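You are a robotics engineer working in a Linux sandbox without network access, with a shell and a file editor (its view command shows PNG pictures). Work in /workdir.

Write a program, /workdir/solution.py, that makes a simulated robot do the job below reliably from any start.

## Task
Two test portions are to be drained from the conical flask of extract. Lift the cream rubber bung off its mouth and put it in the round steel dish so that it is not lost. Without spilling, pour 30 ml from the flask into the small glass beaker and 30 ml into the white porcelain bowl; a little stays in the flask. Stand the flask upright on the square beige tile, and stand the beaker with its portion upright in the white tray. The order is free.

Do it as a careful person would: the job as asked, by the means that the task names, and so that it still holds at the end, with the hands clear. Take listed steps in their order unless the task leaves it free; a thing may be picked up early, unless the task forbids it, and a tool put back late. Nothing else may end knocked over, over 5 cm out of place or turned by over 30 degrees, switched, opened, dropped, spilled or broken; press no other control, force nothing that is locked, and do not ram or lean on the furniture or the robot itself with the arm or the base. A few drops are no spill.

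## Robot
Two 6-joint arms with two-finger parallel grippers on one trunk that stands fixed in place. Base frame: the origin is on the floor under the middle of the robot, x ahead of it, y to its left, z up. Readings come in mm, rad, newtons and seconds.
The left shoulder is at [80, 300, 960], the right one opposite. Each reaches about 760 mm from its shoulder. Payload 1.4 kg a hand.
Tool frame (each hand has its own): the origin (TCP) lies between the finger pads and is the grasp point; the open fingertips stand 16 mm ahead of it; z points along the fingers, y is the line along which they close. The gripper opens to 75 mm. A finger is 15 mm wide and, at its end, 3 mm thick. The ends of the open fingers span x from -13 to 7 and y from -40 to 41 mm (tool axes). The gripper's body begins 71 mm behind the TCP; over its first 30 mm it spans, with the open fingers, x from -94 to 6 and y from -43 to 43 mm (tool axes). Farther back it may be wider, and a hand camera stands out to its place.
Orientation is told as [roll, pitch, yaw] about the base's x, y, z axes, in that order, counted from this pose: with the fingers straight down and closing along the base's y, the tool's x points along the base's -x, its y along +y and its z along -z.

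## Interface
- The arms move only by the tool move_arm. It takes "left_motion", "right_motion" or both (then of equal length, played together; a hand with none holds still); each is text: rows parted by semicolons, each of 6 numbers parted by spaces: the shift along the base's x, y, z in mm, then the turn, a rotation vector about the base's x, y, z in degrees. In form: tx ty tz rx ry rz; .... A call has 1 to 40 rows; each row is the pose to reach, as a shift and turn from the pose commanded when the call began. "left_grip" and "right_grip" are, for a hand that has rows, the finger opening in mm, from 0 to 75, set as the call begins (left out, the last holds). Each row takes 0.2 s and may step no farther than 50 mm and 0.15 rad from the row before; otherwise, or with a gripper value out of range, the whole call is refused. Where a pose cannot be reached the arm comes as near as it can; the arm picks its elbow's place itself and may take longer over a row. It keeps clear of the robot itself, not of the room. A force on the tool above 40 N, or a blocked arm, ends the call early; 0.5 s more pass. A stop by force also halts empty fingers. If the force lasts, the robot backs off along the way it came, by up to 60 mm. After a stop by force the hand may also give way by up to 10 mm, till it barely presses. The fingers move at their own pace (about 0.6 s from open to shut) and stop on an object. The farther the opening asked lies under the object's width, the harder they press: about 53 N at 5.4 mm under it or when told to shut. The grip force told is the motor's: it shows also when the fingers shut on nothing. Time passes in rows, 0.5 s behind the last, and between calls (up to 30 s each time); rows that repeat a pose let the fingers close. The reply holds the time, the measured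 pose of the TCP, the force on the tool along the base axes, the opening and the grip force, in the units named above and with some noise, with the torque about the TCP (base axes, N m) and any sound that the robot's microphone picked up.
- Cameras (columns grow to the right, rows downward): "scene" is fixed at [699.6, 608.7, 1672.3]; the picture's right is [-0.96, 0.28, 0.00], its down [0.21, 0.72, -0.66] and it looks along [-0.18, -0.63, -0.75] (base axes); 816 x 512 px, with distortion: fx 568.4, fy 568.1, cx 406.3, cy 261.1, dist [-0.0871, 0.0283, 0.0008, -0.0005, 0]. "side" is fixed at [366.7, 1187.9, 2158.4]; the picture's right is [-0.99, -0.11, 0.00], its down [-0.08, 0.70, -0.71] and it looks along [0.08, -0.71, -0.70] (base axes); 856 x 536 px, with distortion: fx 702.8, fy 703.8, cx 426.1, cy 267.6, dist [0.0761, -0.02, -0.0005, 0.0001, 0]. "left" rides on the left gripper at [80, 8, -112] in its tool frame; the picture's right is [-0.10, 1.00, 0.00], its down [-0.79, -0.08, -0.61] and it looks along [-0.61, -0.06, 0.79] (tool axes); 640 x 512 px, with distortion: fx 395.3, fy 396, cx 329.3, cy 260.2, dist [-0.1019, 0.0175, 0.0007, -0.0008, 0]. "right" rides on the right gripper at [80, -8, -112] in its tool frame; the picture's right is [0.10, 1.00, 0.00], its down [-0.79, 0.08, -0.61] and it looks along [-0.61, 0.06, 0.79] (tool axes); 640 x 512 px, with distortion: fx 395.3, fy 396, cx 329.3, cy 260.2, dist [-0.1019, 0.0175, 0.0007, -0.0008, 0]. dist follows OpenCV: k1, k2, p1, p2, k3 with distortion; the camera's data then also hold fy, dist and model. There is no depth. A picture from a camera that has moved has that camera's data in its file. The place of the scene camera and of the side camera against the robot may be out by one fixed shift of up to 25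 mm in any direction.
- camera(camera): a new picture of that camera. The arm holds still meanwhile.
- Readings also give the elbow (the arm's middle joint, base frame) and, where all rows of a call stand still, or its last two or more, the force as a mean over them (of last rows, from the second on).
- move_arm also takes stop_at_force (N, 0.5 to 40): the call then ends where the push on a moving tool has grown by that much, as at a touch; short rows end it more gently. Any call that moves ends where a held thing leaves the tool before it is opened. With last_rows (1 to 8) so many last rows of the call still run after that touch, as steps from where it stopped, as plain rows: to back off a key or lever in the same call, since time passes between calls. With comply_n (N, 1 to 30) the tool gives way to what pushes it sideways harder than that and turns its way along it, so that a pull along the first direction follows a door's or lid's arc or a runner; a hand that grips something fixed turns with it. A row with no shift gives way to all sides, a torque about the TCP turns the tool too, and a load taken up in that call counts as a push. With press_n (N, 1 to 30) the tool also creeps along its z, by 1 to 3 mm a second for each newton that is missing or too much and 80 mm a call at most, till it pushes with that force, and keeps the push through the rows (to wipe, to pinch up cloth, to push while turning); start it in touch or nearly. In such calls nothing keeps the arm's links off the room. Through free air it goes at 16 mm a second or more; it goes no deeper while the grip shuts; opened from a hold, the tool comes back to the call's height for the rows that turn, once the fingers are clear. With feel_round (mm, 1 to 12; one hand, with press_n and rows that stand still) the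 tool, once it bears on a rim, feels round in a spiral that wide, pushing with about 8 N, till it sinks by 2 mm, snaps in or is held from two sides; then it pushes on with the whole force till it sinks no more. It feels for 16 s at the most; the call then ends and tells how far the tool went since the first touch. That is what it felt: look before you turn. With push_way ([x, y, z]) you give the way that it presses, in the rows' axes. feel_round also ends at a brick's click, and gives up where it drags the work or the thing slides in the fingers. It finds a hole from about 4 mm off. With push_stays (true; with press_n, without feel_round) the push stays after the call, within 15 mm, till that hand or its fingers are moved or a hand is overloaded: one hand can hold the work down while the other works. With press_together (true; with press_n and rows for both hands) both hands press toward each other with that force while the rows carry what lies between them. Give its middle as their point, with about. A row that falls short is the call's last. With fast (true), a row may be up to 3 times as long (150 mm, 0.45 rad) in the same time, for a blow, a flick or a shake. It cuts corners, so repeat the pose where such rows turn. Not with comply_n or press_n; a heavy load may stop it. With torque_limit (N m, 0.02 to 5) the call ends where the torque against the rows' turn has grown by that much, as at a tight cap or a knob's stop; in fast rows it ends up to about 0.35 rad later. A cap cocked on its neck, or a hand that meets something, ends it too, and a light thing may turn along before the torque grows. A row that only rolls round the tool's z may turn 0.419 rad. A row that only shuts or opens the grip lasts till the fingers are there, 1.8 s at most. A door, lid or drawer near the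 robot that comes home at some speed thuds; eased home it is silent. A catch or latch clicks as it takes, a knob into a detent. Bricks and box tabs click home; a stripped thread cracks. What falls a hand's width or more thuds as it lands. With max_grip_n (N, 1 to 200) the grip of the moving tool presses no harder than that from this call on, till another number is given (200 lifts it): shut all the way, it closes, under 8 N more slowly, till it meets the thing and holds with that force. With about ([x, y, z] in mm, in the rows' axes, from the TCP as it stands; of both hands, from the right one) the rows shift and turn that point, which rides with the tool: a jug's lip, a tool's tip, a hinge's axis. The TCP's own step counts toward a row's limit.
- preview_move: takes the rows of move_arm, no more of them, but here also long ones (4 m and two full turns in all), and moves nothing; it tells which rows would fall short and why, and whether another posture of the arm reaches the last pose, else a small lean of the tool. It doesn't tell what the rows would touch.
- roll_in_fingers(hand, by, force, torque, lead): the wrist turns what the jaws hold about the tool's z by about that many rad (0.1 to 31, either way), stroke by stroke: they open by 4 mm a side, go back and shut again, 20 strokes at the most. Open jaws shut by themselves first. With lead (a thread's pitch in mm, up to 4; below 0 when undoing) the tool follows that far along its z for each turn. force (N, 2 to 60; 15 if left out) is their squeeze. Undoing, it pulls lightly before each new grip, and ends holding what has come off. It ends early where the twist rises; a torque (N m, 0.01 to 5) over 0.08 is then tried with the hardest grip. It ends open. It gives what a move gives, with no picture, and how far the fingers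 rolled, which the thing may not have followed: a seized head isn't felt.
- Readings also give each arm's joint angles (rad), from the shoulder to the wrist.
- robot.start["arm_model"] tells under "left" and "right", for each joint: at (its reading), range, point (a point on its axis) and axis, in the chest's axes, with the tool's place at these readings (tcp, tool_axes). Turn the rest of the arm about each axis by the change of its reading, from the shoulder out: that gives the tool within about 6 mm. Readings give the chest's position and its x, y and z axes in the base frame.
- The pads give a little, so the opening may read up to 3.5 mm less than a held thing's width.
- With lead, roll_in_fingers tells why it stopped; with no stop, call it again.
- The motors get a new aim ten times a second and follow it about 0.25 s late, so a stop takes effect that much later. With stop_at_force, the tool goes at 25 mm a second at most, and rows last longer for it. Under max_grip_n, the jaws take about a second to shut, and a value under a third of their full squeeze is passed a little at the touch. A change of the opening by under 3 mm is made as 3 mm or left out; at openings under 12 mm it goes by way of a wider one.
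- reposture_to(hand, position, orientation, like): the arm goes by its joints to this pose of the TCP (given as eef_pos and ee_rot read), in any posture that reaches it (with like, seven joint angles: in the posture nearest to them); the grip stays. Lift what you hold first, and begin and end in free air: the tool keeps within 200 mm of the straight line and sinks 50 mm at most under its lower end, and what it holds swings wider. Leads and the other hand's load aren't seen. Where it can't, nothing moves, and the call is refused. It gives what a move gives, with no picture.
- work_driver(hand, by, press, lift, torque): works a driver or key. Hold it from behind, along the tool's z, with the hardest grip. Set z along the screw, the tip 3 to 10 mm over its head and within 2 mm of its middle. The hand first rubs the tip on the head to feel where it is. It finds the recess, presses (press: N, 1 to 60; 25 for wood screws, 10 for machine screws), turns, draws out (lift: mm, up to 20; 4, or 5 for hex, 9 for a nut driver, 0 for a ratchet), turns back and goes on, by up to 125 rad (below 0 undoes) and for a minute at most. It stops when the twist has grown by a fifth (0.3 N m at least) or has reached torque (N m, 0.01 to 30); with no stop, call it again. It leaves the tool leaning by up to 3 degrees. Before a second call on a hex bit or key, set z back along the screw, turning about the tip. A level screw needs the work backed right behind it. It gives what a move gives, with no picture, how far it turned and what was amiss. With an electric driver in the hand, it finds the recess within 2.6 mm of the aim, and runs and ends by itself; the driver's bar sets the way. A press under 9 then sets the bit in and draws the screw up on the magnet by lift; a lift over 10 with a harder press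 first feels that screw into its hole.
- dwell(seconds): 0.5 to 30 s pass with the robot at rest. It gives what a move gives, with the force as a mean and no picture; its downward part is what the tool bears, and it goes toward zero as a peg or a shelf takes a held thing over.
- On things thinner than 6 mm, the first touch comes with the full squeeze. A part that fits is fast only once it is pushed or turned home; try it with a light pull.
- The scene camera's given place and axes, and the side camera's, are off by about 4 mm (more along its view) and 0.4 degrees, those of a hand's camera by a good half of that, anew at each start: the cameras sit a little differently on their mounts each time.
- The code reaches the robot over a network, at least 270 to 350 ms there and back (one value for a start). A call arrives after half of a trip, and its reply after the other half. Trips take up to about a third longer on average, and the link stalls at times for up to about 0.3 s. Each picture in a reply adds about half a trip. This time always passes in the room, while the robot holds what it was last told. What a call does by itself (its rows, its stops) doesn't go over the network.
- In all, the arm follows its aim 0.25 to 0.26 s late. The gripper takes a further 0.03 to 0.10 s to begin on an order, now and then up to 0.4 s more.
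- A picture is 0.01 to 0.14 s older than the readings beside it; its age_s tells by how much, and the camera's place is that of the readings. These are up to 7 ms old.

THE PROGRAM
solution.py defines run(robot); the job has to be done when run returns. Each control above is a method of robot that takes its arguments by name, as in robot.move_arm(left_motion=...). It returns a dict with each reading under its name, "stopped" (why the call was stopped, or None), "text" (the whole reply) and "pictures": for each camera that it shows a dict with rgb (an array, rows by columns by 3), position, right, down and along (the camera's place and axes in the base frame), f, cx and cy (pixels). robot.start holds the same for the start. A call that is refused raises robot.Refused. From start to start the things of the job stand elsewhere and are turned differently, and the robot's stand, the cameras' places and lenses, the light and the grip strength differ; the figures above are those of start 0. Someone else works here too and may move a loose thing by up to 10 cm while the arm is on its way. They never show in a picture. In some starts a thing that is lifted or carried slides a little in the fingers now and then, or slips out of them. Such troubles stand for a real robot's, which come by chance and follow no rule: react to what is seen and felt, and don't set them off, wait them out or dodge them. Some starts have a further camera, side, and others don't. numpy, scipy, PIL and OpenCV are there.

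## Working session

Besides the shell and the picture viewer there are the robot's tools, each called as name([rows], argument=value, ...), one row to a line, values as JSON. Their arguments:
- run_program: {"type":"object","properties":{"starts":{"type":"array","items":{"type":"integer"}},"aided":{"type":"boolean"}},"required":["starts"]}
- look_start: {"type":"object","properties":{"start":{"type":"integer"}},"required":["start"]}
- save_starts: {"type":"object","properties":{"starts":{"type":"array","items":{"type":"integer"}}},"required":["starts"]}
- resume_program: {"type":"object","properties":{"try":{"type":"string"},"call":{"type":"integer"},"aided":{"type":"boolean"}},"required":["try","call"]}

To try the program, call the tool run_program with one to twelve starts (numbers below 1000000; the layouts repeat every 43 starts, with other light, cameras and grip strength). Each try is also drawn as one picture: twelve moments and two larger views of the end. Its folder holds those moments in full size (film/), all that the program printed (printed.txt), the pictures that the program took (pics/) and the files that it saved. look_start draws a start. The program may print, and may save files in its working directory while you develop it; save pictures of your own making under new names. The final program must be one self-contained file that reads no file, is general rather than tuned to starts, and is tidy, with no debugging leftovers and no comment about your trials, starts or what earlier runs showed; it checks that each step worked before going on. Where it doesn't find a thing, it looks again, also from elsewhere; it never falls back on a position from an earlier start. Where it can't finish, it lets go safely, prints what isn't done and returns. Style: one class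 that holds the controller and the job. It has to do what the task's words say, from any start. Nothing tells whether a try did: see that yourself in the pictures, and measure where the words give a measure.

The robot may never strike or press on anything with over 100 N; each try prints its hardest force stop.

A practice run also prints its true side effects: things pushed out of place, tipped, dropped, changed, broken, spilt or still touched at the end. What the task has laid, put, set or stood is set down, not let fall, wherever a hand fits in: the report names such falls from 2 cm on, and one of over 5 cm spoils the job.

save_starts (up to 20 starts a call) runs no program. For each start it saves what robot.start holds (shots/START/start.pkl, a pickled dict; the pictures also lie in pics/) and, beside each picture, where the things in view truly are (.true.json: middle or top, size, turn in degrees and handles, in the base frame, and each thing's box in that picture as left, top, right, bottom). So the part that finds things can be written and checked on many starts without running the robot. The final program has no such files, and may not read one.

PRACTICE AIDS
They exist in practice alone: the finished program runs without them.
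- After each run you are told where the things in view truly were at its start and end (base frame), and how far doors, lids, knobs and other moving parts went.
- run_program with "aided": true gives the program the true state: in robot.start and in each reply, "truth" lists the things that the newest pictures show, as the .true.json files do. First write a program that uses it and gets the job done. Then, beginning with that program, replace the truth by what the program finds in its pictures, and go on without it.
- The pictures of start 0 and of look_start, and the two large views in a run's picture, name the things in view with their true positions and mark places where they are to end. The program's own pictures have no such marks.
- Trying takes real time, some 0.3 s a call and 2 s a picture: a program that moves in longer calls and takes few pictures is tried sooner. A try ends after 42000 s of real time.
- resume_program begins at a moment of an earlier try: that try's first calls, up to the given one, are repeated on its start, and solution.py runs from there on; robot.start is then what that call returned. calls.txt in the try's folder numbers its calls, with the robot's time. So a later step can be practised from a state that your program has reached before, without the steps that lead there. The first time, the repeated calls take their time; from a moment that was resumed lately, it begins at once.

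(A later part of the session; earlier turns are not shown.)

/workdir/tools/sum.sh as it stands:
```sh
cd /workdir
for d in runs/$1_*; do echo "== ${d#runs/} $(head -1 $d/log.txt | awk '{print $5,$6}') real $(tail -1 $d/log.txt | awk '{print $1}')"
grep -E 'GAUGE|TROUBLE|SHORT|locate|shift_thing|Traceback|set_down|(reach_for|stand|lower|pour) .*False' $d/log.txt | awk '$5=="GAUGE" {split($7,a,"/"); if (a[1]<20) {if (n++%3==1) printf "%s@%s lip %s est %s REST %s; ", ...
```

run_program(starts=[56,68,78,55,74,81,71,76,69,73,88,64], aided=true)

```text
start 56: the program ran to its end; ended at 679 s after 395 calls; force stops 0; side effects: none; picture: runs/017_start56/film.png
truly, at the start (base frame, mm): rubber bung middle [773.0, 12.0, 939.0], turned 105.0 degrees; steel weighing dish middle [532.0, -193.0, 805.0], turned -42.0 degrees; conical flask middle [773.0, 13.0, 857.0], turned 105.0 degrees; small beaker middle [558.0, 114.0, 824.0], turned 1.0 degrees; evaporating dish middle [639.0, 31.0, 805.0], turned 89.0 degrees; cooling tile middle [717.0, -139.0, 794.0], turned 171.0 degrees; enamel tray middle [700.0, 270.0, 799.0], turned 0.0 degrees; moisture analyser power switch middle [726.0, 440.0, 833.0], turned to -0.0 degrees (shut 0.0, open 24.0); moisture analyser stop key middle [747.0, 445.0, 865.0], slid to -0.0 (shut 0.0, open 3.0); moisture analyser start key middle [770.0, 445.0, 865.0], slid to -0.0 (shut 0.0, open 3.0); weighing left drawer middle [675.0, 377.0, 576.0], slid to 0.0 (shut 0.0, open 360.0)
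truly, at the end (base frame, mm): rubber bung middle [518.0, -198.0, 805.0], turned 80.0 degrees; steel weighing dish middle [530.0, -196.0, 805.0], turned -42.0 degrees; conical flask middle [721.0, -139.0, 869.0], turned 86.0 degrees; small beaker middle [702.0, 275.0, 828.0], turned 23.0 degrees; evaporating dish middle [639.0, 31.0, 805.0], turned 89.0 degrees; cooling tile middle [717.0, -139.0, 794.0], turned 171.0 degrees; enamel tray middle [700.0, 270.0, 799.0], turned 0.0 degrees
truly, parts that move: moisture analyser power switch turns from 0 (shut) to 24 (open) degrees: -0 at the start, -0 to -0 on the way, -0 at the end; moisture analyser stop key slides from 0 (shut) to 3 (open) mm: -0 at the start, -0 to -0 on the way, -0 at the end; moisture analyser start key slides from 0 (shut) to 3 (open) mm: -0 at the start, -0 to -0 on the way, -0 at the end; weighing left drawer slides from 0 (shut) to 360 (open) mm: 0 at the start, 0 to 0 on the way, 0 at the end; weighing right drawer slides from 0 (shut) to 360 (open) mm: 0 at the start, 0 to 0 on the way, 0 at the end; moisture analyser lid turns from 0 (shut) to 85 (open) degrees: -0 at the start, -0 to -0 on the way, -0 at the end
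the flask slipped out of the fingers; taking it anew
done, with 30 ml in the beaker and 33 ml in the bowl

start 68: the program ran to its end; ended at 421 s after 156 calls; force stops 0; side effects: none; picture: runs/017_start68/film.png
truly, at the start (base frame, mm): rubber bung middle [806.0, 106.0, 939.0], turned -140.0 degrees; steel weighing dish middle [538.0, -151.0, 805.0], turned 63.0 degrees; conical flask middle [805.0, 105.0, 857.0], turned -139.0 degrees; small beaker middle [693.0, 122.0, 824.0], turned 179.0 degrees; evaporating dish middle [552.0, 32.0, 805.0], turned -52.0 degrees; cooling tile middle [792.0, -206.0, 794.0], turned 1.0 degrees; enamel tray middle [640.0, 279.0, 799.0], turned -176.0 degrees; moisture analyser power switch middle [726.0, 440.0, 833.0], turned to -0.0 degrees (shut 0.0, open 24.0); moisture analyser stop key middle [747.0, 445.0, 865.0], slid to -0.0 (shut 0.0, open 3.0); moisture analyser start key middle [770.0, 445.0, 865.0], slid to -0.0 (shut 0.0, open 3.0); weighing left drawer middle [675.0, 377.0, 576.0], slid to 0.0 (shut 0.0, open 360.0)
truly, at the end (base frame, mm): rubber bung middle [806.0, 106.0, 939.0], turned -140.0 degrees; steel weighing dish middle [538.0, -151.0, 805.0], turned 63.0 degrees; conical flask middle [805.0, 105.0, 857.0], turned -139.0 degrees; small beaker middle [653.0, 280.0, 828.0], turned 134.0 degrees; evaporating dish middle [552.0, 32.0, 805.0], turned -52.0 degrees; cooling tile middle [792.0, -206.0, 794.0], turned 1.0 degrees; enamel tray middle [640.0, 279.0, 799.0], turned -176.0 degrees
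truly, parts that move: moisture analyser power switch turns from 0 (shut) to 24 (open) degrees: -0 at the start, -0 to -0 on the way, -0 at the end; moisture analyser stop key slides from 0 (shut) to 3 (open) mm: -0 at the start, -0 to -0 on the way, -0 at the end; moisture analyser start key slides from 0 (shut) to 3 (open) mm: -0 at the start, -0 to -0 on the way, -0 at the end; weighing left drawer slides from 0 (shut) to 360 (open) mm: 0 at the start, 0 to 0 on the way, 0 at the end; weighing right drawer slides from 0 (shut) to 360 (open) mm: 0 at the start, 0 to 0 on the way, 0 at the end; moisture analyser lid turns from 0 (shut) to 85 (open) degrees: -0 at the start, -0 to -0 on the way, -0 at the end
not done: the bung is not in its place on the dish; the flask is not in its place on the tile; the beaker holds 0 ml; the bowl holds 0 ml

start 78: the program ran to its end; ended at 497 s after 311 calls; force stops 0; side effects: none; picture: runs/017_start78/film.png
truly, at the start (base frame, mm): rubber bung middle [750.0, 52.0, 939.0], turned -8.0 degrees; steel weighing dish middle [535.0, -204.0, 805.0], turned 48.0 degrees; conical flask middle [751.0, 52.0, 857.0], turned -8.0 degrees; small beaker middle [646.0, 106.0, 824.0], turned 127.0 degrees; evaporating dish middle [623.0, -14.0, 805.0], turned 12.0 degrees; cooling tile middle [727.0, -180.0, 794.0], turned 167.0 degrees; enamel tray middle [595.0, 298.0, 799.0], turned 94.0 degrees; moisture analyser power switch middle [726.0, 390.0, 833.0], turned to -0.0 degrees (shut 0.0, open 24.0); moisture analyser stop key middle [747.0, 395.0, 865.0], slid to -0.0 (shut 0.0, open 3.0); moisture analyser start key middle [770.0, 395.0, 865.0], slid to -0.0 (shut 0.0, open 3.0); weighing left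 drawer middle [675.0, 327.0, 576.0], slid to 0.0 (shut 0.0, open 360.0)
truly, at the end (base frame, mm): rubber bung middle [534.0, -206.0, 805.0], turned -55.0 degrees; steel weighing dish middle [539.0, -204.0, 805.0], turned 48.0 degrees; conical flask middle [732.0, -184.0, 869.0], turned -57.0 degrees; small beaker middle [598.0, 300.0, 828.0], turned 145.0 degrees; evaporating dish middle [626.0, -13.0, 805.0], turned 11.0 degrees; cooling tile middle [727.0, -180.0, 794.0], turned 167.0 degrees; enamel tray middle [595.0, 298.0, 799.0], turned 94.0 degrees
truly, parts that move: moisture analyser power switch turns from 0 (shut) to 24 (open) degrees: -0 at the start, -0 to -0 on the way, -0 at the end; moisture analyser stop key slides from 0 (shut) to 3 (open) mm: -0 at the start, -0 to -0 on the way, -0 at the end; moisture analyser start key slides from 0 (shut) to 3 (open) mm: -0 at the start, -0 to -0 on the way, -0 at the end; weighing left drawer slides from 0 (shut) to 360 (open) mm: 0 at the start, 0 to 0 on the way, 0 at the end; weighing right drawer slides from 0 (shut) to 360 (open) mm: 0 at the start, 0 to 0 on the way, 0 at the end; moisture analyser lid turns from 0 (shut) to 85 (open) degrees: -0 at the start, -0 to -0 on the way, -0 at the end
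done, with 29 ml in the beaker and 33 ml in the bowl

start 55: the program ran to its end; ended at 434 s after 268 calls; force stops 0; side effects: none; picture: runs/017_start55/film.png
truly, at the start (base frame, mm): rubber bung middle [753.0, 42.0, 939.0], turned -83.0 degrees; steel weighing dish middle [486.0, -157.0, 805.0], turned 15.0 degrees; conical flask middle [753.0, 41.0, 857.0], turned -83.0 degrees; small beaker middle [612.0, 87.0, 824.0], turned 3.0 degrees; evaporating dish middle [580.0, -1.0, 805.0], turned -5.0 degrees; cooling tile middle [686.0, -214.0, 794.0], turned 148.0 degrees; enamel tray middle [565.0, 278.0, 799.0], turned -91.0 degrees; moisture analyser power switch middle [676.0, 390.0, 833.0], turned to -0.0 degrees (shut 0.0, open 24.0); moisture analyser stop key middle [697.0, 395.0, 865.0], slid to -0.0 (shut 0.0, open 3.0); moisture analyser start key middle [720.0, 395.0, 865.0], slid to -0.0 (shut 0.0, open 3.0); weighing left drawer middle [625.0, 327.0, 576.0], slid to 0.0 (shut 0.0, open 360.0); moisture tin middle [580.0, 700.0, 802.0], turned -90.0 degrees; weighing right drawer middle [625.0, -68.0, 576.0], slid to 0.0 (shut 0.0, open 360.0)
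truly, at the end (base frame, mm): rubber bung middle [477.0, -149.0, 805.0], turned -112.0 degrees; steel weighing dish middle [486.0, -156.0, 805.0], turned 15.0 degrees; conical flask middle [687.0, -213.0, 869.0], turned -118.0 degrees; small beaker middle [569.0, 277.0, 828.0], turned 5.0 degrees; evaporating dish middle [580.0, -1.0, 805.0], turned -5.0 degrees; cooling tile middle [686.0, -214.0, 794.0], turned 148.0 degrees; enamel tray middle [565.0, 278.0, 799.0], turned -91.0 degrees; moisture analyser power switch middle [676.0, 390.0, 833.0], turned to -0.0 degrees (shut 0.0, open 24.0); moisture analyser stop key middle [697.0, 395.0, 865.0], slid to -0.0 (shut 0.0, open 3.0); moisture analyser start key middle [720.0, 395.0, 865.0], slid to -0.0 (shut 0.0, open 3.0)
truly, parts that move: moisture analyser power switch turns from 0 (shut) to 24 (open) degrees: -0 at the start, -0 to -0 on the way, -0 at the end; moisture analyser stop key slides from 0 (shut) to 3 (open) mm: -0 at the start, -0 to -0 on the way, -0 at the end; moisture analyser start key slides from 0 (shut) to 3 (open) mm: -0 at the start, -0 to -0 on the way, -0 at the end; weighing left drawer slides from 0 (shut) to 360 (open) mm: 0 at the start, 0 to 0 on the way, 0 at the end; weighing right drawer slides from 0 (shut) to 360 (open) mm: 0 at the start, 0 to 0 on the way, 0 at the end; moisture analyser lid turns from 0 (shut) to 85 (open) degrees: -0 at the start, -0 to -0 on the way, -0 at the end
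done, with 29 ml in the beaker and 32 ml in the bowl

start 74: the program ran to its end; ended at 824 s after 485 calls; force stops 0; side effects: none; picture: runs/017_start74/film.png
truly, at the start (base frame, mm): rubber bung middle [733.0, 137.0, 939.0], turned -111.0 degrees; steel weighing dish middle [515.0, -14.0, 805.0], turned -75.0 degrees; conical flask middle [733.0, 136.0, 857.0], turned -111.0 degrees; small beaker middle [482.0, 289.0, 824.0], turned -32.0 degrees; evaporating dish middle [480.0, 179.0, 805.0], turned 103.0 degrees; cooling tile middle [707.0, -41.0, 794.0], turned -40.0 degrees; enamel tray middle [738.0, 390.0, 799.0], turned 2.0 degrees; moisture analyser power switch middle [676.0, 590.0, 833.0], turned to -0.0 degrees (shut 0.0, open 24.0); moisture analyser stop key middle [697.0, 595.0, 865.0], slid to -0.0 (shut 0.0, open 3.0); weighing right drawer middle [625.0, 132.0, 576.0], slid to 0.0 (shut 0.0, open 360.0); moisture analyser start key middle [720.0, 595.0, 865.0], slid to -0.0 (shut 0.0, open 3.0); weighing left drawer middle [625.0, 527.0, 576.0], slid to 0.0 (shut 0.0, open 360.0)
truly, at the end (base frame, mm): rubber bung middle [507.0, -14.0, 805.0], turned -126.0 degrees; steel weighing dish middle [517.0, -16.0, 805.0], turned -75.0 degrees; conical flask middle [711.0, -69.0, 869.0], turned -96.0 degrees; small beaker middle [696.0, 394.0, 828.0], turned -22.0 degrees; evaporating dish middle [480.0, 179.0, 805.0], turned 102.0 degrees; cooling tile middle [707.0, -41.0, 794.0], turned -40.0 degrees; enamel tray middle [738.0, 390.0, 799.0], turned 2.0 degrees
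truly, parts that move: moisture analyser power switch turns from 0 (shut) to 24 (open) degrees: -0 at the start, -0 to -0 on the way, -0 at the end; moisture analyser stop key slides from 0 (shut) to 3 (open) mm: -0 at the start, -0 to -0 on the way, -0 at the end; weighing right drawer slides from 0 (shut) to 360 (open) mm: 0 at the start, 0 to 0 on the way, 0 at the end; moisture analyser start key slides from 0 (shut) to 3 (open) mm: -0 at the start, -0 to -0 on the way, -0 at the end; weighing left drawer slides from 0 (shut) to 360 (open) mm: 0 at the start, 0 to 0 on the way, 0 at the end; moisture analyser lid turns from 0 (shut) to 85 (open) degrees: -0 at the start, -0 to -0 on the way, -0 at the end
the flask slid in the fingers; taking it anew
the flask slid in the fingers; taking it anew
done, with 30 ml in the beaker and 31 ml in the bowl

start 81: the program ran to its end; ended at 434 s after 264 calls; force stops 0; side effects: none; picture: runs/017_start81/film.png
truly, at the start (base frame, mm): rubber bung middle [730.0, 96.0, 939.0], turned 13.0 degrees; steel weighing dish middle [538.0, -98.0, 805.0], turned 99.0 degrees; conical flask middle [731.0, 96.0, 857.0], turned 13.0 degrees; small beaker middle [589.0, 126.0, 824.0], turned -36.0 degrees; evaporating dish middle [570.0, 19.0, 805.0], turned -23.0 degrees; cooling tile middle [687.0, -148.0, 794.0], turned 1.0 degrees; enamel tray middle [650.0, 270.0, 799.0], turned 0.0 degrees; moisture analyser power switch middle [676.0, 440.0, 833.0], turned to -0.0 degrees (shut 0.0, open 24.0); moisture analyser stop key middle [697.0, 445.0, 865.0], slid to -0.0 (shut 0.0, open 3.0); moisture analyser start key middle [720.0, 445.0, 865.0], slid to -0.0 (shut 0.0, open 3.0); weighing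 left drawer middle [625.0, 377.0, 576.0], slid to 0.0 (shut 0.0, open 360.0)
truly, at the end (base frame, mm): rubber bung middle [531.0, -97.0, 805.0], turned -9.0 degrees; steel weighing dish middle [538.0, -99.0, 805.0], turned 99.0 degrees; conical flask middle [691.0, -149.0, 869.0], turned 52.0 degrees; small beaker middle [652.0, 271.0, 828.0], turned -21.0 degrees; evaporating dish middle [570.0, 19.0, 805.0], turned -23.0 degrees; cooling tile middle [687.0, -148.0, 794.0], turned 1.0 degrees; enamel tray middle [650.0, 270.0, 799.0], turned 0.0 degrees; moisture analyser power switch middle [676.0, 440.0, 833.0], turned to -0.0 degrees (shut 0.0, open 24.0); moisture analyser stop key middle [697.0, 445.0, 865.0], slid to -0.0 (shut 0.0, open 3.0)
truly, parts that move: moisture analyser power switch turns from 0 (shut) to 24 (open) degrees: -0 at the start, -0 to -0 on the way, -0 at the end; moisture analyser stop key slides from 0 (shut) to 3 (open) mm: -0 at the start, -0 to -0 on the way, -0 at the end; moisture analyser start key slides from 0 (shut) to 3 (open) mm: -0 at the start, -0 to -0 on the way, -0 at the end; weighing left drawer slides from 0 (shut) to 360 (open) mm: 0 at the start, 0 to 0 on the way, 0 at the end; weighing right drawer slides from 0 (shut) to 360 (open) mm: 0 at the start, 0 to 0 on the way, 0 at the end; moisture analyser lid turns from 0 (shut) to 85 (open) degrees: -0 at the start, -0 to -0 on the way, -0 at the end
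done, with 29 ml in the beaker and 31 ml in the bowl

start 71: the program ran to its end; ended at 186 s after 106 calls; force stops 0; side effects: flask broken; spilled 70 ml or g; weighing dish was pushed out of place; dish was pushed out of place; flask was dropped, not set down; something was spilt; picture: runs/017_start71/film.png
truly, at the start (base frame, mm): rubber bung middle [737.0, 31.0, 939.0], turned -143.0 degrees; steel weighing dish middle [540.0, -184.0, 805.0], turned 139.0 degrees; conical flask middle [736.0, 30.0, 857.0], turned -143.0 degrees; small beaker middle [548.0, 49.0, 824.0], turned -122.0 degrees; evaporating dish middle [552.0, -57.0, 805.0], turned -7.0 degrees; cooling tile middle [741.0, -237.0, 794.0], turned 146.0 degrees; enamel tray middle [700.0, 220.0, 799.0], turned 0.0 degrees; moisture analyser power switch middle [726.0, 390.0, 833.0], turned to -0.0 degrees (shut 0.0, open 24.0); moisture analyser stop key middle [747.0, 395.0, 865.0], slid to -0.0 (shut 0.0, open 3.0); moisture analyser start key middle [770.0, 395.0, 865.0], slid to -0.0 (shut 0.0, open 3.0); weighing left drawer middle [675.0, 327.0, 576.0], slid to 0.0 (shut 0.0, open 360.0)
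truly, at the end (base frame, mm): rubber bung middle [615.0, -29.0, 804.0], turned -37.0 degrees; steel weighing dish middle [551.0, -322.0, 805.0], turned 180.0 degrees; conical flask middle [20192.0, 13304.0, -59963.0], turned -176.0 degrees; small beaker middle [548.0, 49.0, 824.0], turned -122.0 degrees; evaporating dish middle [514.0, -67.0, 805.0], turned -57.0 degrees; cooling tile middle [741.0, -237.0, 794.0], turned 146.0 degrees; enamel tray middle [700.0, 220.0, 799.0], turned 0.0 degrees
truly, parts that move: moisture analyser power switch turns from 0 (shut) to 24 (open) degrees: -0 at the start, -0 to -0 on the way, -0 at the end; moisture analyser stop key slides from 0 (shut) to 3 (open) mm: -0 at the start, -0 to -0 on the way, -0 at the end; moisture analyser start key slides from 0 (shut) to 3 (open) mm: -0 at the start, -0 to -0 on the way, -0 at the end; weighing left drawer slides from 0 (shut) to 360 (open) mm: 0 at the start, 0 to 0 on the way, 0 at the end; weighing right drawer slides from 0 (shut) to 360 (open) mm: 0 at the start, 0 to 0 on the way, 0 at the end; moisture analyser lid turns from 0 (shut) to 85 (open) degrees: -0 at the start, -0 to -0 on the way, -0 at the end
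given up: row 2 steps farther than a row can; nothing moved
not done: the flask is not in its place on the tile; the beaker is not in its place on the tray; the beaker holds 0 ml; the bowl holds 0 ml

start 76: the program ran to its end; ended at 443 s after 299 calls; force stops 0; side effects: none; picture: runs/017_start76/film.png
truly, at the start (base frame, mm): rubber bung middle [749.0, 14.0, 939.0], turned -133.0 degrees; steel weighing dish middle [487.0, -239.0, 805.0], turned 142.0 degrees; conical flask middle [748.0, 13.0, 857.0], turned -133.0 degrees; small beaker middle [511.0, 94.0, 824.0], turned 107.0 degrees; evaporating dish middle [507.0, -90.0, 805.0], turned -26.0 degrees; cooling tile middle [669.0, -242.0, 794.0], turned 96.0 degrees; enamel tray middle [568.0, 242.0, 799.0], turned -177.0 degrees; moisture analyser power switch middle [676.0, 390.0, 833.0], turned to -0.0 degrees (shut 0.0, open 24.0); moisture analyser stop key middle [697.0, 395.0, 865.0], slid to -0.0 (shut 0.0, open 3.0); moisture analyser start key middle [720.0, 395.0, 865.0], slid to -0.0 (shut 0.0, open 3.0); weighing left drawer middle [625.0, 327.0, 576.0], slid to 0.0 (shut 0.0, open 360.0); weighing right drawer middle [625.0, -68.0, 576.0], slid to 0.0 (shut 0.0, open 360.0)
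truly, at the end (base frame, mm): rubber bung middle [483.0, -237.0, 805.0], turned -104.0 degrees; steel weighing dish middle [490.0, -237.0, 805.0], turned 141.0 degrees; conical flask middle [670.0, -243.0, 869.0], turned -110.0 degrees; small beaker middle [571.0, 244.0, 828.0], turned 129.0 degrees; evaporating dish middle [510.0, -89.0, 805.0], turned -27.0 degrees; cooling tile middle [669.0, -242.0, 794.0], turned 96.0 degrees; enamel tray middle [568.0, 242.0, 799.0], turned -177.0 degrees; moisture analyser power switch middle [676.0, 390.0, 833.0], turned to -0.0 degrees (shut 0.0, open 24.0); moisture analyser stop key middle [697.0, 395.0, 865.0], slid to -0.0 (shut 0.0, open 3.0); moisture analyser start key middle [720.0, 395.0, 865.0], slid to -0.0 (shut 0.0, open 3.0)
truly, parts that move: moisture analyser power switch turns from 0 (shut) to 24 (open) degrees: -0 at the start, -0 to -0 on the way, -0 at the end; moisture analyser stop key slides from 0 (shut) to 3 (open) mm: -0 at the start, -0 to -0 on the way, -0 at the end; moisture analyser start key slides from 0 (shut) to 3 (open) mm: -0 at the start, -0 to -0 on the way, -0 at the end; weighing left drawer slides from 0 (shut) to 360 (open) mm: 0 at the start, 0 to 0 on the way, 0 at the end; weighing right drawer slides from 0 (shut) to 360 (open) mm: 0 at the start, 0 to 0 on the way, 0 at the end; moisture analyser lid turns from 0 (shut) to 85 (open) degrees: -0 at the start, -0 to -0 on the way, -0 at the end
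not done: the bowl holds 35 ml

start 69: the program ran to its end; ended at 431 s after 272 calls; force stops 0; side effects: none; picture: runs/017_start69/film.png
truly, at the start (base frame, mm): rubber bung middle [765.0, -26.0, 939.0], turned 8.0 degrees; steel weighing dish middle [486.0, -198.0, 805.0], turned 170.0 degrees; conical flask middle [766.0, -26.0, 857.0], turned 8.0 degrees; small beaker middle [649.0, 52.0, 824.0], turned -45.0 degrees; evaporating dish middle [530.0, -4.0, 805.0], turned -178.0 degrees; cooling tile middle [669.0, -245.0, 794.0], turned 98.0 degrees; enamel tray middle [650.0, 220.0, 799.0], turned 0.0 degrees; moisture analyser power switch middle [676.0, 390.0, 833.0], turned to -0.0 degrees (shut 0.0, open 24.0); moisture analyser stop key middle [697.0, 395.0, 865.0], slid to -0.0 (shut 0.0, open 3.0); moisture analyser start key middle [720.0, 395.0, 865.0], slid to -0.0 (shut 0.0, open 3.0); weighing left drawer middle [625.0, 327.0, 576.0], slid to 0.0 (shut 0.0, open 360.0)
truly, at the end (base frame, mm): rubber bung middle [479.0, -202.0, 805.0], turned 7.0 degrees; steel weighing dish middle [485.0, -197.0, 805.0], turned 171.0 degrees; conical flask middle [673.0, -248.0, 869.0], turned -7.0 degrees; small beaker middle [650.0, 219.0, 828.0], turned -29.0 degrees; evaporating dish middle [530.0, -4.0, 805.0], turned -178.0 degrees; cooling tile middle [669.0, -245.0, 794.0], turned 98.0 degrees; enamel tray middle [650.0, 220.0, 799.0], turned 0.0 degrees; moisture analyser power switch middle [676.0, 390.0, 833.0], turned to -0.0 degrees (shut 0.0, open 24.0); moisture analyser stop key middle [697.0, 395.0, 865.0], slid to -0.0 (shut 0.0, open 3.0); moisture analyser start key middle [720.0, 395.0, 865.0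], slid to -0.0 (shut 0.0, open 3.0)
truly, parts that move: moisture analyser power switch turns from 0 (shut) to 24 (open) degrees: -0 at the start, -0 to -0 on the way, -0 at the end; moisture analyser stop key slides from 0 (shut) to 3 (open) mm: -0 at the start, -0 to -0 on the way, -0 at the end; moisture analyser start key slides from 0 (shut) to 3 (open) mm: -0 at the start, -0 to -0 on the way, -0 at the end; weighing left drawer slides from 0 (shut) to 360 (open) mm: 0 at the start, 0 to 0 on the way, 0 at the end; weighing right drawer slides from 0 (shut) to 360 (open) mm: 0 at the start, 0 to 0 on the way, 0 at the end; moisture analyser lid turns from 0 (shut) to 85 (open) degrees: -0 at the start, -0 to -0 on the way, -0 at the end
done, with 29 ml in the beaker and 32 ml in the bowl

start 73: the program ran to its end; ended at 491 s after 312 calls; force stops 0; side effects: none; picture: runs/017_start73/film.png
truly, at the start (base frame, mm): rubber bung middle [760.0, -5.0, 939.0], turned 67.0 degrees; steel weighing dish middle [505.0, -260.0, 805.0], turned 11.0 degrees; conical flask middle [761.0, -4.0, 857.0], turned 67.0 degrees; small beaker middle [552.0, 59.0, 824.0], turned -104.0 degrees; evaporating dish middle [480.0, -57.0, 805.0], turned -5.0 degrees; cooling tile middle [677.0, -178.0, 794.0], turned -75.0 degrees; enamel tray middle [528.0, 277.0, 799.0], turned -81.0 degrees; moisture analyser power switch middle [676.0, 390.0, 833.0], turned to -0.0 degrees (shut 0.0, open 24.0); moisture analyser stop key middle [697.0, 395.0, 865.0], slid to -0.0 (shut 0.0, open 3.0); moisture analyser start key middle [720.0, 395.0, 865.0], slid to -0.0 (shut 0.0, open 3.0); weighing left drawer middle [625.0, 327.0, 576.0], slid to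 0.0 (shut 0.0, open 360.0); field soil clod middle [581.0, 700.0, 801.0], turned 10.0 degrees; moisture tin middle [580.0, 700.0, 802.0], turned -90.0 degrees; weighing right drawer middle [625.0, -68.0, 576.0], slid to 0.0 (shut 0.0, open 360.0)
truly, at the end (base frame, mm): rubber bung middle [588.0, -194.0, 804.0], turned -94.0 degrees; steel weighing dish middle [505.0, -260.0, 805.0], turned 11.0 degrees; conical flask middle [679.0, -177.0, 869.0], turned 57.0 degrees; small beaker middle [529.0, 278.0, 828.0], turned -79.0 degrees; evaporating dish middle [480.0, -57.0, 805.0], turned -5.0 degrees; cooling tile middle [677.0, -178.0, 794.0], turned -75.0 degrees; enamel tray middle [528.0, 277.0, 799.0], turned -81.0 degrees; moisture analyser power switch middle [676.0, 390.0, 833.0], turned to -0.0 degrees (shut 0.0, open 24.0); moisture analyser stop key middle [697.0, 395.0, 865.0], slid to -0.0 (shut 0.0, open 3.0); moisture analyser start key middle [720.0, 395.0, 865.0], slid to -0.0 (shut 0.0, open 3.0)
truly, parts that move: moisture analyser power switch turns from 0 (shut) to 24 (open) degrees: -0 at the start, -0 to -0 on the way, -0 at the end; moisture analyser stop key slides from 0 (shut) to 3 (open) mm: -0 at the start, -0 to -0 on the way, -0 at the end; moisture analyser start key slides from 0 (shut) to 3 (open) mm: -0 at the start, -0 to -0 on the way, -0 at the end; weighing left drawer slides from 0 (shut) to 360 (open) mm: 0 at the start, 0 to 0 on the way, 0 at the end; weighing right drawer slides from 0 (shut) to 360 (open) mm: 0 at the start, 0 to 0 on the way, 0 at the end; moisture analyser lid turns from 0 (shut) to 85 (open) degrees: -0 at the start, -0 to -0 on the way, -0 at the end
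the bung slipped out of the fingers; taking it anew
given up: the bung is not to be seen standing anywhere
the flask slid in the fingers; taking it anew
the flask slipped out of the fingers; taking it anew
not done: the bung is not in its place on the dish

start 88: the program ran to its end; ended at 471 s after 299 calls; force stops 0; side effects: none; picture: runs/017_start88/film.png
truly, at the start (base frame, mm): rubber bung middle [699.0, 114.0, 939.0], turned 168.0 degrees; steel weighing dish middle [492.0, -170.0, 805.0], turned 42.0 degrees; conical flask middle [698.0, 114.0, 857.0], turned 168.0 degrees; small beaker middle [486.0, 116.0, 824.0], turned 93.0 degrees; evaporating dish middle [565.0, -10.0, 805.0], turned -26.0 degrees; cooling tile middle [695.0, -202.0, 794.0], turned -76.0 degrees; enamel tray middle [650.0, 270.0, 799.0], turned 0.0 degrees; moisture analyser power switch middle [676.0, 440.0, 833.0], turned to -0.0 degrees (shut 0.0, open 24.0); moisture analyser stop key middle [697.0, 445.0, 865.0], slid to -0.0 (shut 0.0, open 3.0); moisture analyser start key middle [720.0, 445.0, 865.0], slid to -0.0 (shut 0.0, open 3.0); weighing left drawer middle [625.0, 377.0, 576.0], slid to 0.0 (shut 0.0, open 360.0)
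truly, at the end (base frame, mm): rubber bung middle [486.0, -164.0, 805.0], turned 133.0 degrees; steel weighing dish middle [492.0, -170.0, 805.0], turned 42.0 degrees; conical flask middle [698.0, -203.0, 869.0], turned 155.0 degrees; small beaker middle [652.0, 270.0, 828.0], turned 113.0 degrees; evaporating dish middle [567.0, -11.0, 805.0], turned -28.0 degrees; cooling tile middle [695.0, -202.0, 794.0], turned -76.0 degrees; enamel tray middle [650.0, 270.0, 799.0], turned 0.0 degrees; moisture analyser power switch middle [676.0, 440.0, 833.0], turned to -0.0 degrees (shut 0.0, open 24.0); moisture analyser stop key middle [697.0, 445.0, 865.0], slid to -0.0 (shut 0.0, open 3.0)
truly, parts that move: moisture analyser power switch turns from 0 (shut) to 24 (open) degrees: -0 at the start, -0 to -0 on the way, -0 at the end; moisture analyser stop key slides from 0 (shut) to 3 (open) mm: -0 at the start, -0 to -0 on the way, -0 at the end; moisture analyser start key slides from 0 (shut) to 3 (open) mm: -0 at the start, -0 to -0 on the way, -0 at the end; weighing left drawer slides from 0 (shut) to 360 (open) mm: 0 at the start, 0 to 0 on the way, 0 at the end; weighing right drawer slides from 0 (shut) to 360 (open) mm: 0 at the start, 0 to 0 on the way, 0 at the end; moisture analyser lid turns from 0 (shut) to 85 (open) degrees: -0 at the start, -0 to -0 on the way, -0 at the end
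the bung slipped out of the fingers; taking it anew
the flask slipped out of the fingers; taking it anew
done, with 30 ml in the beaker and 32 ml in the bowl

start 64: the program ran to its end; ended at 372 s after 226 calls; force stops 0; side effects: none; picture: runs/017_start64/film.png
truly, at the start (base frame, mm): rubber bung middle [700.0, -63.0, 939.0], turned -163.0 degrees; steel weighing dish middle [531.0, -265.0, 805.0], turned -33.0 degrees; conical flask middle [699.0, -63.0, 857.0], turned -163.0 degrees; small beaker middle [550.0, -5.0, 824.0], turned -110.0 degrees; evaporating dish middle [547.0, -138.0, 805.0], turned 103.0 degrees; cooling tile middle [728.0, -269.0, 794.0], turned -9.0 degrees; enamel tray middle [700.0, 220.0, 799.0], turned 0.0 degrees; moisture analyser power switch middle [726.0, 390.0, 833.0], turned to -0.0 degrees (shut 0.0, open 24.0); moisture analyser stop key middle [747.0, 395.0, 865.0], slid to -0.0 (shut 0.0, open 3.0); moisture analyser start key middle [770.0, 395.0, 865.0], slid to -0.0 (shut 0.0, open 3.0); weighing left drawer middle [675.0, 327.0, 576.0], slid to 0.0 (shut 0.0, open 360.0)
truly, at the end (base frame, mm): rubber bung middle [570.0, -229.0, 804.0], turned 53.0 degrees; steel weighing dish middle [529.0, -271.0, 805.0], turned -38.0 degrees; conical flask middle [730.0, -269.0, 869.0], turned -166.0 degrees; small beaker middle [703.0, 228.0, 828.0], turned -83.0 degrees; evaporating dish middle [546.0, -137.0, 805.0], turned 102.0 degrees; cooling tile middle [728.0, -269.0, 794.0], turned -9.0 degrees; enamel tray middle [700.0, 220.0, 799.0], turned 0.0 degrees
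truly, parts that move: moisture analyser power switch turns from 0 (shut) to 24 (open) degrees: -0 at the start, -0 to -0 on the way, -0 at the end; moisture analyser stop key slides from 0 (shut) to 3 (open) mm: -0 at the start, -0 to -0 on the way, -0 at the end; moisture analyser start key slides from 0 (shut) to 3 (open) mm: -0 at the start, -0 to -0 on the way, -0 at the end; weighing left drawer slides from 0 (shut) to 360 (open) mm: 0 at the start, 0 to 0 on the way, 0 at the end; weighing right drawer slides from 0 (shut) to 360 (open) mm: 0 at the start, 0 to 0 on the way, 0 at the end; moisture analyser lid turns from 0 (shut) to 85 (open) degrees: -0 at the start, -0 to -0 on the way, -0 at the end
the bung slipped out of the fingers; taking it anew
given up: the bung is not to be seen standing anywhere
not done: the bung is not in its place on the dish
```

```bash
cd /workdir; bash tools/sum.sh 017 | cut -c1-700
```

```text
== 017_start55 layout 12 real 5371
p33 shift_thing beaker -> True ; beaker@96.0/96 lip -9,-3,9 est 26.5 REST 29.2; bowl@102.1/102 lip -16,0,5 est 22.6 REST 31.8; 
== 017_start56 layout 13 real 5578
p33 shift_thing beaker -> True ; p37 shift_thing flask -> False ; p66 shift_thing flask -> True ; p95 shift_thing beaker -> True ; p135 TROUBLE the flask slipped out; p141 locate right flask -> True; beaker@95.6/95 lip -11,0,6 est 26.1 REST 29.6; bowl@101.6/102 lip -17,0,11 est 25.8 REST 33.2; 
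== 017_start64 layout 21 real 5058
p19 TROUBLE the bung slipped out; p36 locate right bung -> False; beaker@96.5/96 lip -12,0,7 est 26.0 REST 29.6; bowl@101.9/102 lip -17,1,6 est 20.2 REST 30.0; 
== 017_start68 layout 25 real 1078
p33 shift_thing beaker -> True ; p49 reach_for left flask -> False; p52 shift_thing flask -> True ; p56 shift_thing beaker -> False ; p56 shift_thing flask -> False ; p56 shift_thing flask -> False ; p59 reach_for right bung -> False; p63 shift_thing beaker -> False ; p63 shift_thing flask -> False ; p63 shift_thing flask -> False ; p66 reach_for right bung -> False; p70 shift_thing beaker -> False ; p70 shift_thing flask -> False ; p70 shift_thing flask -> False ; p73 reach_for right bung -> False; p77 shift_thing beaker -> False ; p77 shift_thing flask -> False ; p77 shift_thing flask -> False ; p80 reach_for right bung -> False; 
== 017_start69 layout 26 real 5235
p33 shift_thing flask -> True ; beaker@96.6/96 lip -12,-1,14 est 28.2 REST 29.2; bowl@103.2/103 lip -17,0,3 est 25.3 REST 32.4; 
== 017_start71 layout 28 real 558
p33 shift_thing flask -> True ; p62 SHORT None ['right hand out; p62 set_down right -> True [566,; 
== 017_start73 layout 30 real 5282
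p33 shift_thing flask -> True ; p48 TROUBLE the bung slipped out; p71 locate right bung -> False; p86 TROUBLE the flask slid in; p86 TROUBLE the flask slipped out; p92 locate right flask -> True; beaker@95.1/95 lip -13,0,7 est 28.6 REST 30.5; bowl@101.3/103 lip -21,3,0 est 24.5 REST 31.9; 
== 017_start74 layout 31 real 5600
p58 shift_thing flask -> True ; p113 TROUBLE the flask slid in; p113 stand right -> False [490,; p120 set_down right -> True [634,; p154 pour beaker -> False ; p161 set_down right -> True [639,; beaker@96.8/96 lip -11,0,12 est 26.1 REST 30.1; p226 TROUBLE the flask slid in; p233 set_down right -> True [640,; bowl@102.0/102 lip -18,2,7 est 23.2 REST 31.3; 
== 017_start76 layout 33 real 5212
p33 shift_thing flask -> True ; beaker@98.5/95 lip -11,-5,14 est 26.5 REST 29.2; bowl@103.2/104 lip -15,-1,18 est 25.8 REST 35.0; 
== 017_start78 layout 35 real 5352
p33 shift_thing beaker -> True ; p62 shift_thing flask -> True ; beaker@96.0/96 lip -12,-1,15 est 26.7 REST 29.0; bowl@103.4/103 lip -16,0,14 est 19.7 REST 33.1; 
== 017_start81 layout 38 real 3159
p58 shift_thing flask -> True ; beaker@95.6/96 lip -13,0,15 est 24.2 REST 28.5; bowl@101.3/101 lip -15,1,9 est 26.2 REST 30.7; 
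== 017_start88 layout 2 real 5552
p19 TROUBLE the bung slipped out; p25 locate left bung -> True; p65 TROUBLE the flask slipped out; p71 locate right flask -> True; beaker@98.4/95 lip -11,0,12 est 27.8 REST 29.8; bowl@102.6/103 lip -14,3,35 est 26.1 REST 32.4; 
```

```bash
cd /workdir; cut -c1-210 runs/017_start71/log.txt | tail -62; tail -12 runs/017_start71/calls.txt | cut -c1-400
```

```text
  80   34.9 #16 p11       travel left -> True [685, 73, 934] dip 11 w 74.9 err [0.2, 0.0, -0.2] 0.2
  86   34.9 #19 p14       look l  try[4,0,-2] tie[5,2,-2] bol[5,1,-2] flk[6,1,-2] dih[6,0,-2] ber[5,0,-2] | try 0.76 tie 0.86 bol 0.87 flk 0.69 dih 0.67 ber 0.79
  92   40.2 #20 p14       straight left -> True [719, 47, 916] dip 11 w 74.9 err [0.4, 0.3, -2.0] 0.5
  97   40.2 #23 p17       look l  try[4,0,-2] tie[5,2,-2] bol[5,1,-2] flk[6,1,-2] dih[6,0,-2] ber[5,0,-2] | try 0.78 tie 0.86 bol 0.87 flk 0.57 dih 0.66 ber 0.83
 101   44.7 #24 p17       straight left -> True [736, 37, 911] dip 11 w 74.9 err [-0.9, -0.7, -0.5] 0.3
 107   44.7 #27 p20       look l  try[5,0,-2] tie[5,2,-2] bol[5,0,-2] flk[6,1,-2] dih[6,0,-1] ber[6,0,-1] | try 0.78 tie 0.87 bol 0.87 flk 0.64 dih 0.65 ber 0.83
 110   48.7 #28 p20       settle left -> 0.9 [735, 36, 911] dip 11 w 74.9 err [0.9, -0.1, -0.0] 0.2
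 110   48.7 #28 p20      reach_for left flask -> True [735, 36, 911] dip 11 w 74.9
 116   51.1 #29 p20      grip left -> 37.9 [735, 35, 911] dip 11 w 37.9
 130   56.4 #31 p20      straight left -> True [727, 40, 943] dip 12 w 37.9 err [1.0, -0.3, 9.2] 0.9
 138   56.4 #34 p23      look l  try[5,0,-1] tie[5,2,-2] bol[5,0,-2] flk[6,2,-2] tilt 1.2/1 dih[6,0,-1] ber[6,0,-1] | try 0.80 tie 0.88 bol 0.87 flk 0.63 dih 0.68 ber 0.84 slip 0.1
 138   56.4 #34 p23     pick left flask -> True [725, 37, 944] dip 12 w 37.9
 147   61.5 #35 p23      travel left -> True [717, -5, 960] dip 11 w 37.9 err [0.7, 0.2, -6.4] 0.4
 157   61.5 #39 p27      look lr  try[5,0,-1] tie[5,2,-2] bol[6,1,-2] flk[6,0,-2] tilt 0.5/0 dih[6,0,-1] ber[6,0,-1] | try 0.76 tie 0.77 bol 0.94 flk 0.61 dih 0.68 ber 0.53 slip 0.1
 167   68.0 #40 p27       straight left -> True [724, -10, 920] dip 12 w 37.9 err [-0.2, -0.2, -0.6] 0.3
 176   68.0 #43 p30       look l  try[5,0,-1] tie[5,2,-2] bol[6,0,-1] flk[7,1,-2] tilt 0.7/0 dih[6,0,-1] ber[6,0,-1] | try 0.82 tie 0.90 bol 0.87 flk 0.67 dih 0.67 ber 0.84 slip 0.1
 191   75.2 #46 p30       settle left -> 3.7 [723, -11, 918] dip 11 w 37.9 err [0.2, 1.7, -3.2] 0.5
 201   78.7 #47 p30       straight left -> True [723, -10, 911] dip 11 w 37.9 err [0.7, 0.7, -3.8] 0.4
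 207   80.5 #48 p30       grip left -> 74.9 [722, -10, 908] dip 11 w 74.9
 217   84.2 #49 p30       straight left -> True [674, 30, 924] dip 12 w 74.9 err [1.0, 0.0, 7.8] 1.1
 217   84.2 #49 p30      lower left -> True [674, 30, 924] dip 12 w 74.9
 217   84.2 #49 p30     stand left -> True [674, 30, 924] dip 12 w 74.9
 217   84.2 #49 p30     travel left -> False [674, 30, 924] dip 12 w 74.9 err [-36.0, -13.5, 44.6] 47.2
 227   87.8 #50 p30     travel left -> True [584, 40, 980] dip 49 w 74.9 err [-0.1, 1.8, -1.8] 0.2
 236   87.8 #53 p33     look l  try[6,0,-1] tie[6,1,-1] bol[6,1,-1] flk[7,1,-1] dih[7,0,-1] ber[7,0,0] | try 0.86 tie 0.90 bol 0.93 flk 0.74 dih 0.69 ber 0.81
 236   87.8 #53 p33    carry left flask -> None [589, 40, 980] dip 49 w 74.9
 250   94.8 #54 p33    travel left -> True [329, 286, 1022] dip 52 w 74.9 err [1.4, -1.4, -0.0] 0.6
 250   94.8 #54 p33   shift_thing flask -> True 
 250   94.8 #54 p33  arrange -> None 
 250   94.8 #54 p33     travel right -> False [332, -284, 1021] dip 52 w 74.9 err [307.7, 236.9, -43.4] 5.9
 265  100.2 #55 p33     travel right -> True [584, -71, 989] dip 49 w 74.9 err [1.1, 0.9, -1.1] 0.2
 274  100.2 #58 p36     look r  try[7,0,0] tie[7,2,-1] bol[7,1,-1] flk[8,1,0] dih[9,0,0] ber[8,0,0] | try 0.80 tie 0.89 bol 0.93 flk 0.72 dih 0.73 ber 0.67
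 284  106.0 #59 p36     travel right -> True [673, -41, 968] dip 14 w 74.9 err [0.3, -0.7, 0.8] 0.2
 291  106.0 #62 p39     look r  try[7,1,0] tie[8,2,-1] bol[8,2,-1] flk[9,2,0] dih[9,1,0] ber[9,1,0] | try 0.85 tie 0.83 bol 0.92 flk 0.68 dih 0.75 ber 0.69
 301  111.3 #63 p39     straight right -> True [710, -24, 948] dip 14 w 74.9 err [0.6, -0.7, -2.0] 0.5
 309  111.3 #66 p42     look r  try[7,0,0] tie[8,2,-1] bol[8,1,-1] flk[8,2,0] dih[9,1,0] ber[9,1,0] | try 0.85 tie 0.82 bol 0.92 flk 0.76 dih 0.71 ber 0.75
 317  115.8 #67 p42     straight right -> True [729, -16, 944] dip 14 w 74.9 err [-0.4, -1.3, -2.3] 0.3
 325  115.8 #70 p45     look r  try[8,0,0] tie[8,2,-1] bol[8,2,-1] flk[8,2,0] dih[9,1,0] ber[9,1,0] | try 0.76 tie 0.79 bol 0.92 flk 0.69 dih 0.69 ber 0.76
 340  122.8 #73 p45     settle right -> 1.6 [729, -17, 940] dip 14 w 74.9 err [-0.2, -0.4, 1.5] 0.2
 340  122.8 #73 p45    reach_for right bung -> True [729, -17, 940] dip 14 w 74.9
 352  126.7 #74 p45    grip right -> 38.4 [728, -17, 937] dip 14 w 38.4
 368  131.8 #76 p45    straight right -> True [716, -22, 949] dip 19 w 38.4 err [5.1, 2.1, 29.9] 4.2
 376  131.8 #79 p48    look r  try[8,0,0] tie[8,3,-1] bol[8,2,-1] flk[24,10,-13] dih[9,1,0] ber[9,1,0] bug[7,5,0] tilt 4.2/3 | try 0.78 tie 0.87 bol 0.92 flk -0.04 dih 0.71 ber 0.76 bug 0.43 slip 0.0
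 376  131.8 #79 p48   pick right bung -> True [716, -22, 949] dip 19 w 38.4
 400  141.0 #80 p48    travel right -> True [587, -172, 925] dip 34 w 38.4 err [-33.7, -10.0, -53.3] 11.6
 411  141.0 #84 p52    look lr  try[7,0,0] tie[8,2,-1] bol[8,1,-1] flk[188,155,-9] dih[35,68,0] ber[9,0,0] bug[19,0,-8] tilt 18.5/21 | try 0.78 tie 0.92 bol 0.79 flk -0.30 dih 0.13 ber 0.85 bug 0.48 slip 0.0
 423  149.1 #85 p52    straight right -> True [613, -167, 919] dip 27 w 38.2 err [-60.2, -15.8, -86.5] 19.3
 430  149.1 #88 p55    look r  try[7,0,0] tie[8,2,-1] bol[8,2,-1] flk[171,152,-9] dih[10,2,0] ber[9,0,0] bug[3,-134,122] tilt 11.3/96 | try 0.82 tie 0.92 bol 0.69 flk -0.29 dih 0.49 ber 0.78 bug 0.31 slip 0.0
 485  155.6 #89 p55    travel right -> True [467, -259, 816] dip 62 w 37.2 err [61.0, 8.7, 55.6] 16.1
 499  155.6 #93 p59    look lr  try[8,0,-1] tie[9,3,-2] bol[9,2,-1] flk[323,249,99] dih[18,47,-1] ber[9,1,-1] bug[-150,-228,3] tilt 48.4/96 | try 0.78 tie 0.89 bol 0.87 flk -0.31 dih 0.10 ber 0.82 bug 0.45 slip
 510  163.2 #94 p59    straight right -> True [504, -252, 817] dip 53 w 37.2 err [25.3, 1.7, 14.6] 6.5
 517  163.2 #97 p62    look r  try[8,0,-1] tie[9,2,-2] bol[9,2,-1] flk[273,243,96] dih[-6,57,-1] ber[9,1,-1] bug[-108,-223,12] tilt 38.3/96 | try 0.80 tie 0.83 bol 0.84 flk -0.32 dih -0.01 ber 0.86 bug 0.38 sli
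 527  170.6 #100 p62    settle right -> 5.1 [526, -249, 818] dip 47 w 37.2 err [3.2, -0.8, 3.9] 0.7
 532  173.3 #101 p62    straight right -> True [535, -250, 816] dip 44 w 37.0 err [-5.4, -0.5, -5.2] 1.9
 539  175.4 #102 p62     SHORT None ['right hand out of reach, approached as far as the arm can']
 539  175.4 #102 p62    grip right -> 48.0 [527, -249, 811] dip 46 w 48.0
 548  179.1 #103 p62    straight right -> True [566, -253, 894] dip 44 w 48.0 err [-31.3, 3.7, -13.2] 0.4
 551  181.2 #104 p62    grip right -> 74.9 [566, -253, 894] dip 44 w 74.9
 551  181.2 #104 p62   stow_bung right -> True [566, -253, 894] dip 44 w 74.9
 551  181.2 #104 p62  set_down right -> True [566, -253, 894] dip 44 w 74.9
 558  185.3 #105 p62  travel right -> True [358, -287, 1036] dip 51 w 74.9 err [-28.3, 2.3, -14.5] 0.7
 558  185.3 #105 p62  end
94 163.2 s move_arm
95 163.6 s camera
96 164.1 s camera
97 164.8 s camera
98 167.2 s move_arm
99 168.8 s move_arm
100 170.6 s move_arm
101 173.3 s move_arm
102 175.4 s move_arm
103 179.1 s move_arm
104 181.2 s move_arm
105 185.3 s move_arm
```

View /workdir/runs/017_start71/film.png

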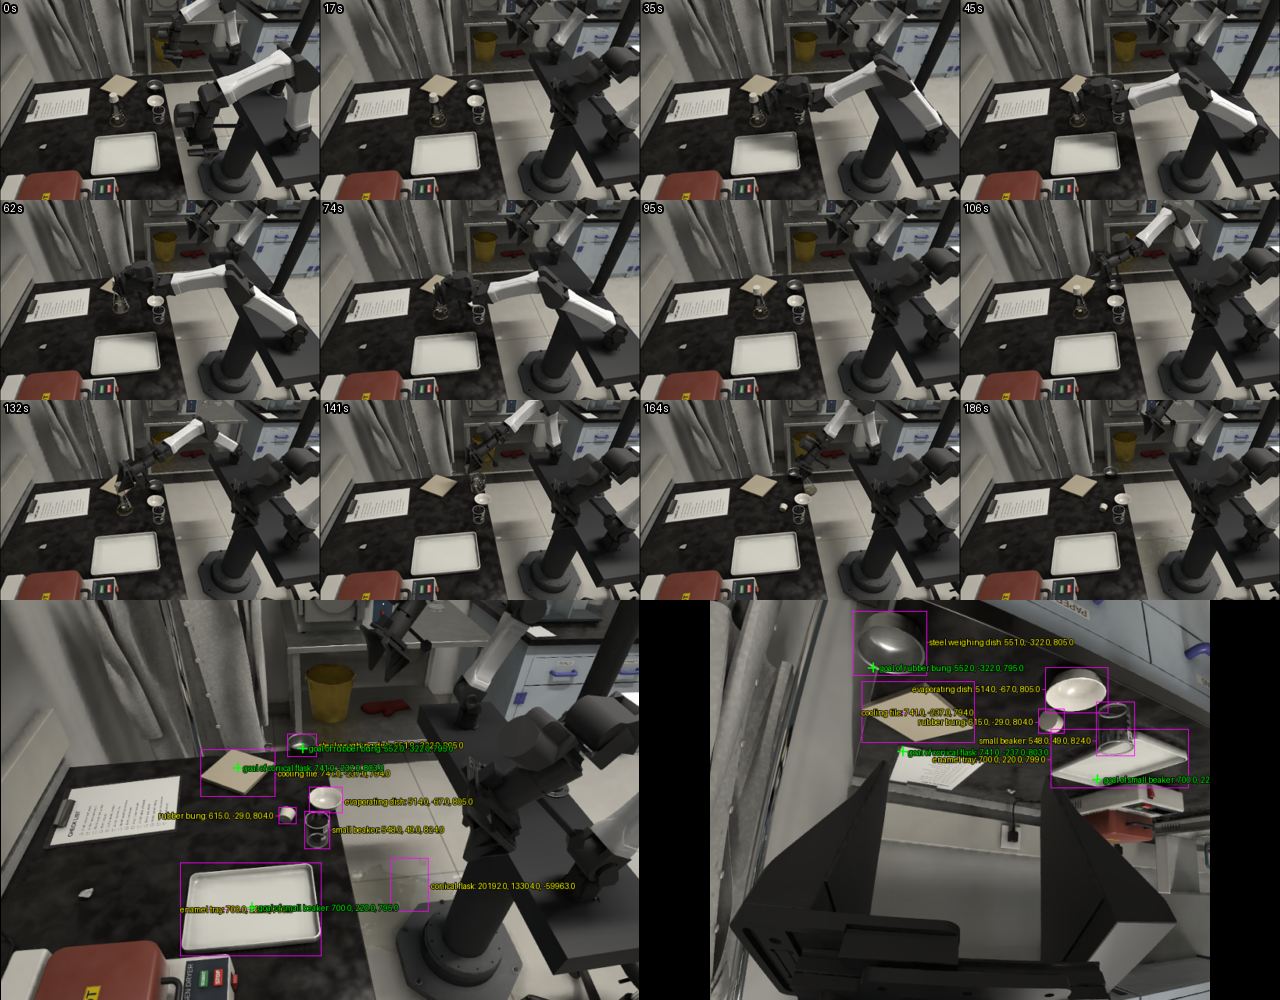

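```bash
cd /workdir; for d in runs/01[2-7]_*; do [ -f $d/log.txt ] && grep -A3 'reach_for .* bung -> True' $d/log.txt | awk -v d=${d#runs/} '/reach_for/{a=$6" z"$12" dip"$14} / grip /{b=$8" z"$11} /look/{for(i=1;i<=NF;i++) if($i=="flk") f=$(i+1); for(i=1;i<=NF;i++) if($i~/^flk\[/) g=$i; print d,a,"w",b,g,"flk",f}'; done | column -c 200
```

```text
bash: column: command not found
```

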